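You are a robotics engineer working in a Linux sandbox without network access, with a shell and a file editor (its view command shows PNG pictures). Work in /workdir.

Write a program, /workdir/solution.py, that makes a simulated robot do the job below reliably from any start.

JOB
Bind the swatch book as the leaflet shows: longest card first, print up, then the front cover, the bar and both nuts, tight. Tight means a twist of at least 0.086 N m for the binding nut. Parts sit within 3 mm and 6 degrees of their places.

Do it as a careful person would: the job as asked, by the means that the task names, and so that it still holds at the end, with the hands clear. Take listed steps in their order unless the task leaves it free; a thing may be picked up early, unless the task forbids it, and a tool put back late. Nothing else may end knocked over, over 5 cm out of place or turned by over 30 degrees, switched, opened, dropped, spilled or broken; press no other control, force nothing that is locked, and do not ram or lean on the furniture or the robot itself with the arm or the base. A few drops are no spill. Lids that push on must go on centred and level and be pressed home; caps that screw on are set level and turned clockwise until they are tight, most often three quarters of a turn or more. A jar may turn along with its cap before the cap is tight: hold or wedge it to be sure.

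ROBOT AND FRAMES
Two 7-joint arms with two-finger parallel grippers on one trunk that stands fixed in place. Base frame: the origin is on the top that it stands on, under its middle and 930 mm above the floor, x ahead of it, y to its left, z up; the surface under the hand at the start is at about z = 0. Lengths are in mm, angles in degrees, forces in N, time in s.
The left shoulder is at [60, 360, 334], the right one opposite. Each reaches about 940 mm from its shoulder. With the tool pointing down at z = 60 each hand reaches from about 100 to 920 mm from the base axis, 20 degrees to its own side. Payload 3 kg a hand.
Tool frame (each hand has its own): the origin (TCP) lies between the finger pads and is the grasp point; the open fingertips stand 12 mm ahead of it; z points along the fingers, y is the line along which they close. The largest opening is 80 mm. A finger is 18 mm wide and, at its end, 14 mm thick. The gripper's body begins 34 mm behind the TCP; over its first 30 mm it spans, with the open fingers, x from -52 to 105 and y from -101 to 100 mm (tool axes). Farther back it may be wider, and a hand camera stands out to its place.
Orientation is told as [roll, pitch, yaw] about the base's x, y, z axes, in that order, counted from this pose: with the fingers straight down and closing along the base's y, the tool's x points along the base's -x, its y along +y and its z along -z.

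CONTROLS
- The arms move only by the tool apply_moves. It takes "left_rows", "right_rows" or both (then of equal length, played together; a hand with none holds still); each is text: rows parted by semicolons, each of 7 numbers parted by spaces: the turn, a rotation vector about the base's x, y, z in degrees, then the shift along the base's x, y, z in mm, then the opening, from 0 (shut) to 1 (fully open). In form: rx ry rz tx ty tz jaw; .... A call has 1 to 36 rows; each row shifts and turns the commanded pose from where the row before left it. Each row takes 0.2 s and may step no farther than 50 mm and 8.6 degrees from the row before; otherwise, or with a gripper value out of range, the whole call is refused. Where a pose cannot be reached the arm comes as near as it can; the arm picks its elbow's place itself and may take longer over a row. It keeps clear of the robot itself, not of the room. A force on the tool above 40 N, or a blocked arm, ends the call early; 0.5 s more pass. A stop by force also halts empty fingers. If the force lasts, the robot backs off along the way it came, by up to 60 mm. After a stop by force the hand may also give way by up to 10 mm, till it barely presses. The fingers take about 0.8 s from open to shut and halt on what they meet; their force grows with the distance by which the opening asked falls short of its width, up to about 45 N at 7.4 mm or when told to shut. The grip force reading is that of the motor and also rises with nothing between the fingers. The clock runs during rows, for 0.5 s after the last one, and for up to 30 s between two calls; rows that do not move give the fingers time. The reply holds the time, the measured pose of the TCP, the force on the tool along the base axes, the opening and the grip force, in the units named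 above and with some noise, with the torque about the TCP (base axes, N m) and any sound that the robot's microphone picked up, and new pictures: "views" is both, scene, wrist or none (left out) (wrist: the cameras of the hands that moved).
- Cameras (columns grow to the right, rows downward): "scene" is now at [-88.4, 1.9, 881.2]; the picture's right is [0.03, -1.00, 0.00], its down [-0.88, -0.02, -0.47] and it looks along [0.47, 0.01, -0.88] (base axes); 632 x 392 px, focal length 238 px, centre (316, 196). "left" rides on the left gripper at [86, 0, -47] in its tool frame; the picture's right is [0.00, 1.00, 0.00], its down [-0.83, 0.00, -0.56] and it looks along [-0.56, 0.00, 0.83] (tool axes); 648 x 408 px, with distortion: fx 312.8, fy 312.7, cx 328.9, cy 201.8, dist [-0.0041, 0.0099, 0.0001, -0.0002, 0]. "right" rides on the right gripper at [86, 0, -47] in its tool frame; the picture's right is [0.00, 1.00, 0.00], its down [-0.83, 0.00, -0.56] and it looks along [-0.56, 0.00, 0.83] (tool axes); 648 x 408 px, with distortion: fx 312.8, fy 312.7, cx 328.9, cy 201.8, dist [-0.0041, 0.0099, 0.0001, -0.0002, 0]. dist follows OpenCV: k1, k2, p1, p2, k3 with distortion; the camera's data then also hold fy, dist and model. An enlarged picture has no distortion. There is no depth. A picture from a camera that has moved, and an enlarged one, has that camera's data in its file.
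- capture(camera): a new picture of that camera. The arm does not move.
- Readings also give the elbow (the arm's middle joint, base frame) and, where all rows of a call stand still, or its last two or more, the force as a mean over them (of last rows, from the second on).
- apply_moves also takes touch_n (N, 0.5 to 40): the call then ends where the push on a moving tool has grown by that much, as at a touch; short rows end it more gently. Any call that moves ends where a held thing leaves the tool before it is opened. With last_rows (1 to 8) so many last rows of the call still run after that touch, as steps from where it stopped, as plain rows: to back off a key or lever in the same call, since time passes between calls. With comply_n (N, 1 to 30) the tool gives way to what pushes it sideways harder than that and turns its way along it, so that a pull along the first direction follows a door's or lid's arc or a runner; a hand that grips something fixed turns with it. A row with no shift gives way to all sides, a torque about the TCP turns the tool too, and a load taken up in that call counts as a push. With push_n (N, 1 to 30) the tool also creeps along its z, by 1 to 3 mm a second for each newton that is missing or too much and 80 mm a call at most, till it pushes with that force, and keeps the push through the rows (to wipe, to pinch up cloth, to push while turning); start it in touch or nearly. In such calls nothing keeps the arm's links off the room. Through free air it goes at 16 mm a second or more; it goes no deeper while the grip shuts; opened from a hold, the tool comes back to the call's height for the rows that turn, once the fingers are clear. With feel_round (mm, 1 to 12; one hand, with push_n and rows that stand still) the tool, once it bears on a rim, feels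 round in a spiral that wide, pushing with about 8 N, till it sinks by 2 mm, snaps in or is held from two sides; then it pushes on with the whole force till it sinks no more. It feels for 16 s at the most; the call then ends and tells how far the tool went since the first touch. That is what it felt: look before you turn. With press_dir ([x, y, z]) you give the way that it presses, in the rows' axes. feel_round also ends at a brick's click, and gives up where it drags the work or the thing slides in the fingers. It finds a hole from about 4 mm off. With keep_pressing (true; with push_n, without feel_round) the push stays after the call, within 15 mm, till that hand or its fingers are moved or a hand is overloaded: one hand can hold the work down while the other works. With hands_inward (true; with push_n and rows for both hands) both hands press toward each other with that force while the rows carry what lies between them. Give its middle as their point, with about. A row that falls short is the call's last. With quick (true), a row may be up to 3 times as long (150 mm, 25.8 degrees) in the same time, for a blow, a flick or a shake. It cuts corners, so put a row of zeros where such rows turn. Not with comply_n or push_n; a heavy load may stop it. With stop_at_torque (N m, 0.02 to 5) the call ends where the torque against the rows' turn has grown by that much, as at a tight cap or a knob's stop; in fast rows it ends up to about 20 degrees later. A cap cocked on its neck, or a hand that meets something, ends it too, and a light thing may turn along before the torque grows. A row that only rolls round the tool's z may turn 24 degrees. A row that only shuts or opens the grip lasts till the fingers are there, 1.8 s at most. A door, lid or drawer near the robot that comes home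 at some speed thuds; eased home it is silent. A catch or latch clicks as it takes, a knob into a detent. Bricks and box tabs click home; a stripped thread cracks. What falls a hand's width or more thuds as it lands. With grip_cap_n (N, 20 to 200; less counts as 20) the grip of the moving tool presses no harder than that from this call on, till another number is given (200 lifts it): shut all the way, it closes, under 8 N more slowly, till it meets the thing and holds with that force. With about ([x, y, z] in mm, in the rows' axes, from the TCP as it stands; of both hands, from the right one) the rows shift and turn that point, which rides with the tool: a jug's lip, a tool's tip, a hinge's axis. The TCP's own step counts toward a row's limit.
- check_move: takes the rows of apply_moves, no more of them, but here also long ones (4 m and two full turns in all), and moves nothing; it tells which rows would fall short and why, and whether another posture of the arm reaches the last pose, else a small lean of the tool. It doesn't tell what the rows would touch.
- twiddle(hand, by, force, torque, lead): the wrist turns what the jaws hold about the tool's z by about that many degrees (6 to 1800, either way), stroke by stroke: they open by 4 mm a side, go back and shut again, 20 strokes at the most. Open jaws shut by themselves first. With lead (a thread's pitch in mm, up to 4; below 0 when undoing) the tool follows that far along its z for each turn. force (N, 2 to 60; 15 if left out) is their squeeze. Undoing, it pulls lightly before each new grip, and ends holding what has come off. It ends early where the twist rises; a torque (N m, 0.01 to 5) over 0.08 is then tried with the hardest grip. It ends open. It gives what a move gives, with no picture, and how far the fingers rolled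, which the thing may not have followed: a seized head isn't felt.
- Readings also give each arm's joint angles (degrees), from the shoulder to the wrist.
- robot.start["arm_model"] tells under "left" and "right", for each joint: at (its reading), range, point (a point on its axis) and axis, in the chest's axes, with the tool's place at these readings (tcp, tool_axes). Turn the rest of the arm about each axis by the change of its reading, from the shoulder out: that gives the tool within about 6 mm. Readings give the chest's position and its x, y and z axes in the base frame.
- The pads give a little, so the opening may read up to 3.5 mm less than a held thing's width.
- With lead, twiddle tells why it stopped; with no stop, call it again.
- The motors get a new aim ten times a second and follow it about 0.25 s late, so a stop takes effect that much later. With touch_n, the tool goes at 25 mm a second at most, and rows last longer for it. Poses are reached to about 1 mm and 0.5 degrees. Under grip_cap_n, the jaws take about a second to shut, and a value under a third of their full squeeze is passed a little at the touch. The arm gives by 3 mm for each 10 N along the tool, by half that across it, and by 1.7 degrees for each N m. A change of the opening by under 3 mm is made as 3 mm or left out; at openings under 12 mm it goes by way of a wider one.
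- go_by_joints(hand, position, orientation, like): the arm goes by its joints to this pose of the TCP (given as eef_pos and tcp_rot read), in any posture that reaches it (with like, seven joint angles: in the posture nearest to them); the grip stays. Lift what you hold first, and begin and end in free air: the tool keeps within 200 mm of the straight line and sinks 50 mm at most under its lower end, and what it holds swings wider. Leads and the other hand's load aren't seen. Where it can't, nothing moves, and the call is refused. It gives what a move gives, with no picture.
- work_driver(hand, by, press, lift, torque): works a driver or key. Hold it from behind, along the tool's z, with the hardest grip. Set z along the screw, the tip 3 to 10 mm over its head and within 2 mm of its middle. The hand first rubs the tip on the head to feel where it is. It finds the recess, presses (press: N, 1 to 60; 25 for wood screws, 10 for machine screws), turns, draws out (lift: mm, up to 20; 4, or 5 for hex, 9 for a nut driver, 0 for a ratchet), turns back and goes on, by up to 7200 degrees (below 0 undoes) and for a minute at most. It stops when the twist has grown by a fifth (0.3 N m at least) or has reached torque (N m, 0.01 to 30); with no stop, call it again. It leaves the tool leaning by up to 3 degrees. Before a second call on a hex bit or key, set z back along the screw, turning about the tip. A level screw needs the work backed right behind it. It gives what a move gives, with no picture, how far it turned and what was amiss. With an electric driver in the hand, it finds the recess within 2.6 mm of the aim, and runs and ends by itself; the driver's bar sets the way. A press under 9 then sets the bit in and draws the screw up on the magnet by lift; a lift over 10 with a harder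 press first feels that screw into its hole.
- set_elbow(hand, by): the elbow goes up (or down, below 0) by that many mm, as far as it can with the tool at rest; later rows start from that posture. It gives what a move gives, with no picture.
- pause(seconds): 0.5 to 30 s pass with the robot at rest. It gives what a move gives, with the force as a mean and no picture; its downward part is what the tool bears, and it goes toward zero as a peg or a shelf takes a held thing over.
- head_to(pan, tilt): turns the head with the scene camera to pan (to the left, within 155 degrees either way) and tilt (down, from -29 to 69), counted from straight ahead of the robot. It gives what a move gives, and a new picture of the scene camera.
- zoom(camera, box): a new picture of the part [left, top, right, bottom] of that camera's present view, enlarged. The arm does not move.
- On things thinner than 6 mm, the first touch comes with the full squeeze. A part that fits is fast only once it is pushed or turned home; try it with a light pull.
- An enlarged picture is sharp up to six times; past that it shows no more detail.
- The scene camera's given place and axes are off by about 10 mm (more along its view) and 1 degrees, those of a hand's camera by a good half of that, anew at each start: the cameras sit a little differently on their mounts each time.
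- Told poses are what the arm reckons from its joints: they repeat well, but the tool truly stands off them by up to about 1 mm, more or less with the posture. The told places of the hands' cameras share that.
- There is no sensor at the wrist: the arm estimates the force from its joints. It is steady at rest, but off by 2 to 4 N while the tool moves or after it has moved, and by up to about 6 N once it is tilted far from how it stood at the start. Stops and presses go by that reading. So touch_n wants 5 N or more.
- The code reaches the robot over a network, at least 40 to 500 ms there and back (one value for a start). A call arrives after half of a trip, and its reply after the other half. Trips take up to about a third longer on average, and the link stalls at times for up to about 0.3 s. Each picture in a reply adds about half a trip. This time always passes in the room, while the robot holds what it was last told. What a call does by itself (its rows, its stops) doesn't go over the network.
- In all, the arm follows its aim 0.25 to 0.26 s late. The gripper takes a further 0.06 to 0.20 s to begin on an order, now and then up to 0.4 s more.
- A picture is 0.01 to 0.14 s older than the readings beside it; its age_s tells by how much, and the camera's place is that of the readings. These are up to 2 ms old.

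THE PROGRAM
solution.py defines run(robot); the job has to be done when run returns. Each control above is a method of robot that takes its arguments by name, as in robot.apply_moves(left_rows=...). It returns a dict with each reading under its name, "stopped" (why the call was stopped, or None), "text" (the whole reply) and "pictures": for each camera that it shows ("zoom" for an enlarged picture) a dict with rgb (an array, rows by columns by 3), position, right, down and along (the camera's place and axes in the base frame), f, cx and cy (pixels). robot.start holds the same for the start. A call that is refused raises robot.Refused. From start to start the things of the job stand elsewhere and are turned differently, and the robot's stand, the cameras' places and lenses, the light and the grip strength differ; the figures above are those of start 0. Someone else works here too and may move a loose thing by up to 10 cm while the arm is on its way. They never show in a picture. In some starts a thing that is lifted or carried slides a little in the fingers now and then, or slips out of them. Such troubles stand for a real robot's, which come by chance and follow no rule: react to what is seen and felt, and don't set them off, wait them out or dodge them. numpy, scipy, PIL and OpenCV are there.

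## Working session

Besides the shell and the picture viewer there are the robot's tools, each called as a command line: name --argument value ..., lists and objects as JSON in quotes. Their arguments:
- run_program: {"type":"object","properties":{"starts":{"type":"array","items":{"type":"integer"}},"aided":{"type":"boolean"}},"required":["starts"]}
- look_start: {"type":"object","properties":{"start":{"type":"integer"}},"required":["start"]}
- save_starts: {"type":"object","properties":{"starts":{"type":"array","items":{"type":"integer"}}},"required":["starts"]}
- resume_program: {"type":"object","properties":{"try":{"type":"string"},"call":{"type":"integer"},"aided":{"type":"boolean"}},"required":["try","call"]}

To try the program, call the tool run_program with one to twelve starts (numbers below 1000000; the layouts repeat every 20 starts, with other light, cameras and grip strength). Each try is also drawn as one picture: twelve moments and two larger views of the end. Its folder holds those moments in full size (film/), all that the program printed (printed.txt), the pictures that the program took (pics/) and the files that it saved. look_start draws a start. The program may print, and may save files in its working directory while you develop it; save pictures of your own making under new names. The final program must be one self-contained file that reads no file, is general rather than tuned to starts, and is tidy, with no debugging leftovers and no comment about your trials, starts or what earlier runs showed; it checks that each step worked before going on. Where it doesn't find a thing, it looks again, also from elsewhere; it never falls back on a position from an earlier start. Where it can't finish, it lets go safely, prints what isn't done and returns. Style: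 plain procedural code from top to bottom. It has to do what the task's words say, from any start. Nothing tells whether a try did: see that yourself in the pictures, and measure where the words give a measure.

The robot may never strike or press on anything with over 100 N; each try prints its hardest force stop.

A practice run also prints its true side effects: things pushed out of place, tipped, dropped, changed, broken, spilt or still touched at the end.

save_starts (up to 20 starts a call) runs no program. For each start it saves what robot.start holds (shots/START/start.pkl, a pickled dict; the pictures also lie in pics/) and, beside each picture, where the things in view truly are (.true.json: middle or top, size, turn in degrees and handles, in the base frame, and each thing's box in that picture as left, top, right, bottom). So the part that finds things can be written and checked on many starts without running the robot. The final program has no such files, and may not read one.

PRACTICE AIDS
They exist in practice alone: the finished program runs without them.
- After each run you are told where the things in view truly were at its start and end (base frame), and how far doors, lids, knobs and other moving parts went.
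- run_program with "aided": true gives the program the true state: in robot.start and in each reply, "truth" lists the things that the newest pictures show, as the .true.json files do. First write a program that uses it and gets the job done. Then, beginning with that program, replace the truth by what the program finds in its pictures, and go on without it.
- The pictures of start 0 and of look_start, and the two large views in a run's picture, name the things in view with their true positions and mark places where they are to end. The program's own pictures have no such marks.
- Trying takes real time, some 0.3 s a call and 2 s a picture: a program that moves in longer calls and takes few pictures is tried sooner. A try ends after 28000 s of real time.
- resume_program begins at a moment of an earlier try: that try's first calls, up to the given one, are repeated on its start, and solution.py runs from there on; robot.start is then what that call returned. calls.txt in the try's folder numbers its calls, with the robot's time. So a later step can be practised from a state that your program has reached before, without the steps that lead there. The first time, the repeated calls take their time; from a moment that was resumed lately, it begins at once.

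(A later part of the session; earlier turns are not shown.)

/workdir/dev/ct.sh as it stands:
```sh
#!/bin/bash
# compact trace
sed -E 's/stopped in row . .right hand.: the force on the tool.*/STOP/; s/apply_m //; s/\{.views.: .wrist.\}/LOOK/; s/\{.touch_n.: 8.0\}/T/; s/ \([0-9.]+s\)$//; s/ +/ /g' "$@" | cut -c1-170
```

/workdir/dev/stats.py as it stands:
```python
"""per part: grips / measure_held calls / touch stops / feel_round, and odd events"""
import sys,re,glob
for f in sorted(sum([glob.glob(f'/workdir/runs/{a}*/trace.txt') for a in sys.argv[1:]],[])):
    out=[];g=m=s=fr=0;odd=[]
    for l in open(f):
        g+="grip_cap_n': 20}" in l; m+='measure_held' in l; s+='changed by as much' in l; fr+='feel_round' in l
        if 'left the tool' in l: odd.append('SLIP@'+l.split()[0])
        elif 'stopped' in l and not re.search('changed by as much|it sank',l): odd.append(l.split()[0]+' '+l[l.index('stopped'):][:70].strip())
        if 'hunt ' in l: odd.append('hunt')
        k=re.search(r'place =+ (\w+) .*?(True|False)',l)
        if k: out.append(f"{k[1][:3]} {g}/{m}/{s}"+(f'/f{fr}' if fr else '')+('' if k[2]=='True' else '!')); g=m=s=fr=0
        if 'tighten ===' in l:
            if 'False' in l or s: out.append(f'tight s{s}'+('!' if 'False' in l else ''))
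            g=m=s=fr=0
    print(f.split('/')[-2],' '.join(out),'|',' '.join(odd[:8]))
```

run_program --starts '[65,66,67,95]' --aided true

```text
start 65: the program ran to its end; ended at 513 s after 198 calls; force stops 0; side effects: none; picture: runs/021_start65/film.png
truly, at the start (base frame, mm): back cover middle [325.0, -45.0, 34.0], turned -90.0 degrees; red sample card middle [435.0, -157.0, 21.0], turned -90.0 degrees; blue sample card middle [310.0, 145.0, 21.0], turned -90.0 degrees; green sample card middle [305.0, -235.0, 21.0], turned -90.0 degrees; white sample card middle [450.0, 67.0, 21.0], turned -90.0 degrees; purple sample card middle [295.0, 67.0, 21.0], turned -90.0 degrees; orange sample card middle [460.0, -235.0, 21.0], turned -90.0 degrees; yellow sample card middle [465.0, 145.0, 21.0], turned -90.0 degrees; front cover middle [280.0, -157.0, 21.0], turned -90.0 degrees; binding bar middle [450.0, -45.0, 15.0], turned 0.0 degrees; binding nut middle [505.0, -1.0, 17.0], turned 113.0 degrees; binding nut middle [505.0, -73.0, 17.0], turned -90.0 degrees; sponge middle [510.0, -360.0, 16.0]; outsize tag pack middle [390.0, -350.0, 18.0], turned 174.0 degrees; swatch book leaflet middle [669.0, -45.0, 133.0], turned -92.0 degrees; job card middle [670.0, -370.0, 0.0], its own corners [[708.0, -433.0, 0.0], [708.0, -306.0, 0.0], [632.0, -306.0, 0.0], [632.0, -433.0, 0.0]], 100% lying open
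truly, at the end (base frame, mm): back cover middle [325.0, -45.0, 34.0], turned -90.0 degrees; red sample card middle [330.0, -46.0, 17.0], turned -90.0 degrees; blue sample card middle [335.0, -45.0, 20.0], turned -90.0 degrees; green sample card middle [228.0, -196.0, 20.0], turned -89.0 degrees; white sample card middle [450.0, 67.0, 21.0], turned -90.0 degrees; purple sample card middle [295.0, 67.0, 21.0], turned -90.0 degrees; orange sample card middle [460.0, -235.0, 21.0], turned -90.0 degrees; yellow sample card middle [465.0, 145.0, 21.0], turned -90.0 degrees; front cover middle [278.0, -159.0, 21.0], turned -90.0 degrees; binding bar middle [450.0, -45.0, 15.0], turned 0.0 degrees; binding nut middle [505.0, -1.0, 17.0], turned 113.0 degrees; rubber stamp middle [280.0, -340.0, 39.0], turned -90.0 degrees; printed sheet middle [555.0, 489.0, 118.0], its own corners [[750.0, 295.0, 118.0], [659.0, 743.0, 118.0], [360.0, 682.0, 118.0], [451.0, 235.0, 118.0]], 100% lying open; printed sheet middle [555.0, 486.0, 118.0], its own corners [[748.0, 291.0, 118.0], [661.0, 739.0, 118.0], [361.0, 681.0, 118.0], [449.0, 232.0, 118.0]], 100% lying open; printed sheet middle [555.0, 482.0, 117.0], its own corners [[750.0, 288.0, 117.0], [659.0, 736.0, 117.0], [360.0, 676.0, 117.0], [451.0, 228.0, 117.0]], 100% lying open; printed sheet middle [555.0, 479.0, 117.0], its own corners [[749.0, 284.0, 117.0], [660.0, 733.0, 117.0], [361.0, 674.0, 117.0], [450.0, 225.0, 117.0]], 100% lying open
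Not done: green card, white card, purple card, orange card, yellow card, front cover, bar, outer nut, inner nut
calls 198 time 512.7

start 66: the program ran to its end; ended at 652 s after 251 calls; force stops 0; side effects: none; picture: runs/021_start66/film.png
truly, at the start (base frame, mm): back cover middle [325.0, 5.0, 34.0], turned -90.0 degrees; red sample card middle [435.0, -107.0, 21.0], turned -90.0 degrees; blue sample card middle [310.0, 195.0, 21.0], turned -90.0 degrees; green sample card middle [305.0, -185.0, 21.0], turned -90.0 degrees; white sample card middle [450.0, 117.0, 21.0], turned -90.0 degrees; purple sample card middle [295.0, 117.0, 21.0], turned -90.0 degrees; orange sample card middle [460.0, -185.0, 21.0], turned -90.0 degrees; yellow sample card middle [465.0, 195.0, 21.0], turned -90.0 degrees; front cover middle [280.0, -107.0, 21.0], turned -90.0 degrees; binding bar middle [450.0, 5.0, 15.0], turned 0.0 degrees; binding nut middle [505.0, 33.0, 17.0], turned -90.0 degrees; binding nut middle [486.0, -33.0, 17.0], turned -174.0 degrees; sponge middle [510.0, -310.0, 16.0]; printed sheet middle [555.0, 509.0, 113.0], its own corners [[750.0, 316.0, 113.0], [658.0, 764.0, 113.0], [359.0, 702.0, 113.0], [452.0, 255.0, 113.0]], 100% lying open; printed sheet middle [555.0, 513.0, 114.0], its own corners [[749.0, 318.0, 114.0], [660.0, 766.0, 114.0], [361.0, 707.0, 114.0], [450.0, 259.0, 114.0]], 100% lying open; printed sheet middle [555.0, 516.0, 115.0], its own corners [[750.0, 322.0, 115.0], [659.0, 770.0, 114.0], [360.0, 710.0, 114.0], [451.0, 262.0, 114.0]], 100% lying open
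truly, at the end (base frame, mm): back cover middle [265.0, -12.0, 34.0], turned -81.0 degrees; red sample card middle [271.0, -12.0, 17.0], turned -81.0 degrees; blue sample card middle [276.0, -11.0, 20.0], turned -81.0 degrees; green sample card middle [280.0, -10.0, 23.0], turned -82.0 degrees; white sample card middle [328.0, 80.0, 17.0], turned -84.0 degrees; purple sample card middle [200.0, 85.0, 21.0], turned -81.0 degrees; orange sample card middle [430.0, -179.0, 21.0], turned -81.0 degrees; yellow sample card middle [379.0, 196.0, 21.0], turned -82.0 degrees; front cover middle [240.0, -129.0, 21.0], turned -81.0 degrees; binding bar middle [389.0, 6.0, 15.0], turned 9.0 degrees; binding nut middle [440.0, 42.0, 17.0], turned -81.0 degrees; binding nut middle [431.0, -25.0, 17.0], turned -165.0 degrees; beige work board middle [315.0, -5.0, 10.0], turned -81.0 degrees; printed sheet middle [555.0, 539.0, 118.0], its own corners [[750.0, 345.0, 118.0], [659.0, 793.0, 118.0], [360.0, 732.0, 118.0], [451.0, 285.0, 118.0]], 100% lying open; printed sheet middle [555.0, 536.0, 118.0], its own corners [[748.0, 341.0, 118.0], [661.0, 789.0, 118.0], [361.0, 731.0, 118.0], [449.0, 282.0, 118.0]], 100% lying open; printed sheet middle [555.0, 532.0, 117.0], its own corners [[750.0, 338.0, 117.0], [659.0, 786.0, 117.0], [360.0, 726.0, 117.0], [451.0, 278.0, 117.0]], 100% lying open
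Not done: white card, purple card, orange card, yellow card, front cover, bar, outer nut, inner nut
calls 251 time 651.5

start 67: the program ran to its end; ended at 674 s after 261 calls; force stops 0; side effects: none; picture: runs/021_start67/film.png
truly, at the start (base frame, mm): back cover middle [325.0, 5.0, 34.0], turned -90.0 degrees; red sample card middle [435.0, -107.0, 21.0], turned -90.0 degrees; blue sample card middle [310.0, 195.0, 21.0], turned -90.0 degrees; green sample card middle [305.0, -185.0, 21.0], turned -90.0 degrees; white sample card middle [450.0, 117.0, 21.0], turned -90.0 degrees; purple sample card middle [295.0, 117.0, 21.0], turned -90.0 degrees; orange sample card middle [460.0, -185.0, 21.0], turned -90.0 degrees; yellow sample card middle [465.0, 195.0, 21.0], turned -90.0 degrees; front cover middle [280.0, -107.0, 21.0], turned -90.0 degrees; binding bar middle [458.0, 24.0, 15.0], turned 159.0 degrees; binding nut middle [505.0, 33.0, 17.0], turned -90.0 degrees; binding nut middle [514.0, -14.0, 17.0], turned 77.0 degrees; sponge middle [510.0, -310.0, 16.0]; outsize tag pack middle [390.0, -300.0, 18.0], turned 174.0 degrees; swatch book leaflet middle [686.0, -22.0, 133.0], turned -91.0 degrees; printed sheet middle [555.0, 509.0, 113.0], its own corners [[750.0, 316.0, 113.0], [658.0, 764.0, 113.0], [359.0, 702.0, 113.0], [452.0, 255.0, 113.0]], 100% lying open
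truly, at the end (base frame, mm): back cover middle [269.0, -13.0, 34.0], turned -82.0 degrees; red sample card middle [274.0, -12.0, 17.0], turned -82.0 degrees; blue sample card middle [279.0, -12.0, 20.0], turned -82.0 degrees; green sample card middle [284.0, -11.0, 23.0], turned -82.0 degrees; white sample card middle [258.0, 62.0, 17.0], turned -83.0 degrees; purple sample card middle [153.0, 75.0, 15.0], turned -89.0 degrees; orange sample card middle [432.0, -181.0, 21.0], turned -81.0 degrees; yellow sample card middle [385.0, 194.0, 21.0], turned -83.0 degrees; front cover middle [243.0, -130.0, 21.0], turned -82.0 degrees; binding bar middle [398.0, 24.0, 15.0], turned 167.0 degrees; binding nut middle [444.0, 40.0, 17.0], turned -82.0 degrees; binding nut middle [459.0, -5.0, 17.0], turned 85.0 degrees; beige work board middle [319.0, -6.0, 10.0], turned -82.0 degrees; printed sheet middle [555.0, 539.0, 118.0], its own corners [[750.0, 345.0, 118.0], [659.0, 793.0, 118.0], [360.0, 732.0, 118.0], [451.0, 285.0, 118.0]], 100% lying open; printed sheet middle [555.0, 536.0, 118.0], its own corners [[748.0, 341.0, 118.0], [661.0, 789.0, 118.0], [361.0, 731.0, 118.0], [449.0, 282.0, 118.0]], 100% lying open; printed sheet middle [555.0, 532.0, 117.0], its own corners [[750.0, 338.0, 117.0], [659.0, 786.0, 117.0], [360.0, 726.0, 117.0], [451.0, 278.0, 117.0]], 100% lying open
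Not done: white card, purple card, orange card, yellow card, front cover, bar, outer nut, inner nut
calls 261 time 673.8

start 95: the program ran to its end; ended at 573 s after 189 calls; force stops 0; side effects: none; picture: runs/021_start95/film.png
truly, at the start (base frame, mm): back cover middle [325.0, -95.0, 34.0], turned -90.0 degrees; red sample card middle [435.0, -207.0, 21.0], turned -90.0 degrees; blue sample card middle [310.0, 95.0, 21.0], turned -90.0 degrees; green sample card middle [305.0, -285.0, 21.0], turned -90.0 degrees; white sample card middle [450.0, 17.0, 21.0], turned -90.0 degrees; purple sample card middle [295.0, 17.0, 21.0], turned -90.0 degrees; orange sample card middle [460.0, -285.0, 21.0], turned -90.0 degrees; yellow sample card middle [465.0, 95.0, 21.0], turned -90.0 degrees; front cover middle [280.0, -207.0, 21.0], turned -90.0 degrees; binding bar middle [447.0, -107.0, 15.0], turned 175.0 degrees; binding nut middle [490.0, -60.0, 17.0], turned -13.0 degrees; binding nut middle [505.0, -123.0, 17.0], turned -90.0 degrees; sponge middle [510.0, -410.0, 16.0]; outsize tag pack middle [390.0, -400.0, 18.0], turned 174.0 degrees; gram scale middle [360.0, -550.0, 9.0], turned -90.0 degrees; job card middle [670.0, -420.0, 0.0], its own corners [[708.0, -483.0, 0.0], [708.0, -356.0, 0.0], [632.0, -356.0, 0.0], [632.0, -483.0, 0.0]], 100% lying open
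truly, at the end (base frame, mm): back cover middle [271.0, -90.0, 34.0], turned -93.0 degrees; red sample card middle [276.0, -90.0, 17.0], turned -93.0 degrees; blue sample card middle [281.0, -90.0, 20.0], turned -94.0 degrees; green sample card middle [434.0, -207.0, 20.0], turned -90.0 degrees; white sample card middle [404.0, 15.0, 21.0], turned -93.0 degrees; purple sample card middle [250.0, 24.0, 21.0], turned -93.0 degrees; orange sample card middle [402.0, -284.0, 21.0], turned -92.0 degrees; yellow sample card middle [424.0, 92.0, 21.0], turned -94.0 degrees; binding bar middle [405.0, -102.0, 15.0], turned -154.0 degrees; binding nut middle [440.0, -63.0, 17.0], turned -16.0 degrees; binding nut middle [452.0, -125.0, 17.0], turned -92.0 degrees; beige work board middle [321.0, -92.0, 10.0], turned -93.0 degrees; outsize tag pack middle [390.0, -400.0, 18.0], turned 174.0 degrees; swatch book leaflet middle [675.0, -95.0, 133.0], turned -91.0 degrees; printed sheet middle [555.0, 439.0, 118.0], its own corners [[750.0, 245.0, 118.0], [659.0, 693.0, 118.0], [360.0, 632.0, 118.0], [451.0, 185.0, 118.0]], 100% lying open; printed sheet middle [555.0, 436.0, 118.0], its own corners [[748.0, 241.0, 118.0], [661.0, 689.0, 118.0], [361.0, 631.0, 118.0], [449.0, 182.0, 118.0]], 100% lying open
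Not done: green card, white card, purple card, orange card, yellow card, front cover, bar, outer nut, inner nut
calls 189 time 572.9
```

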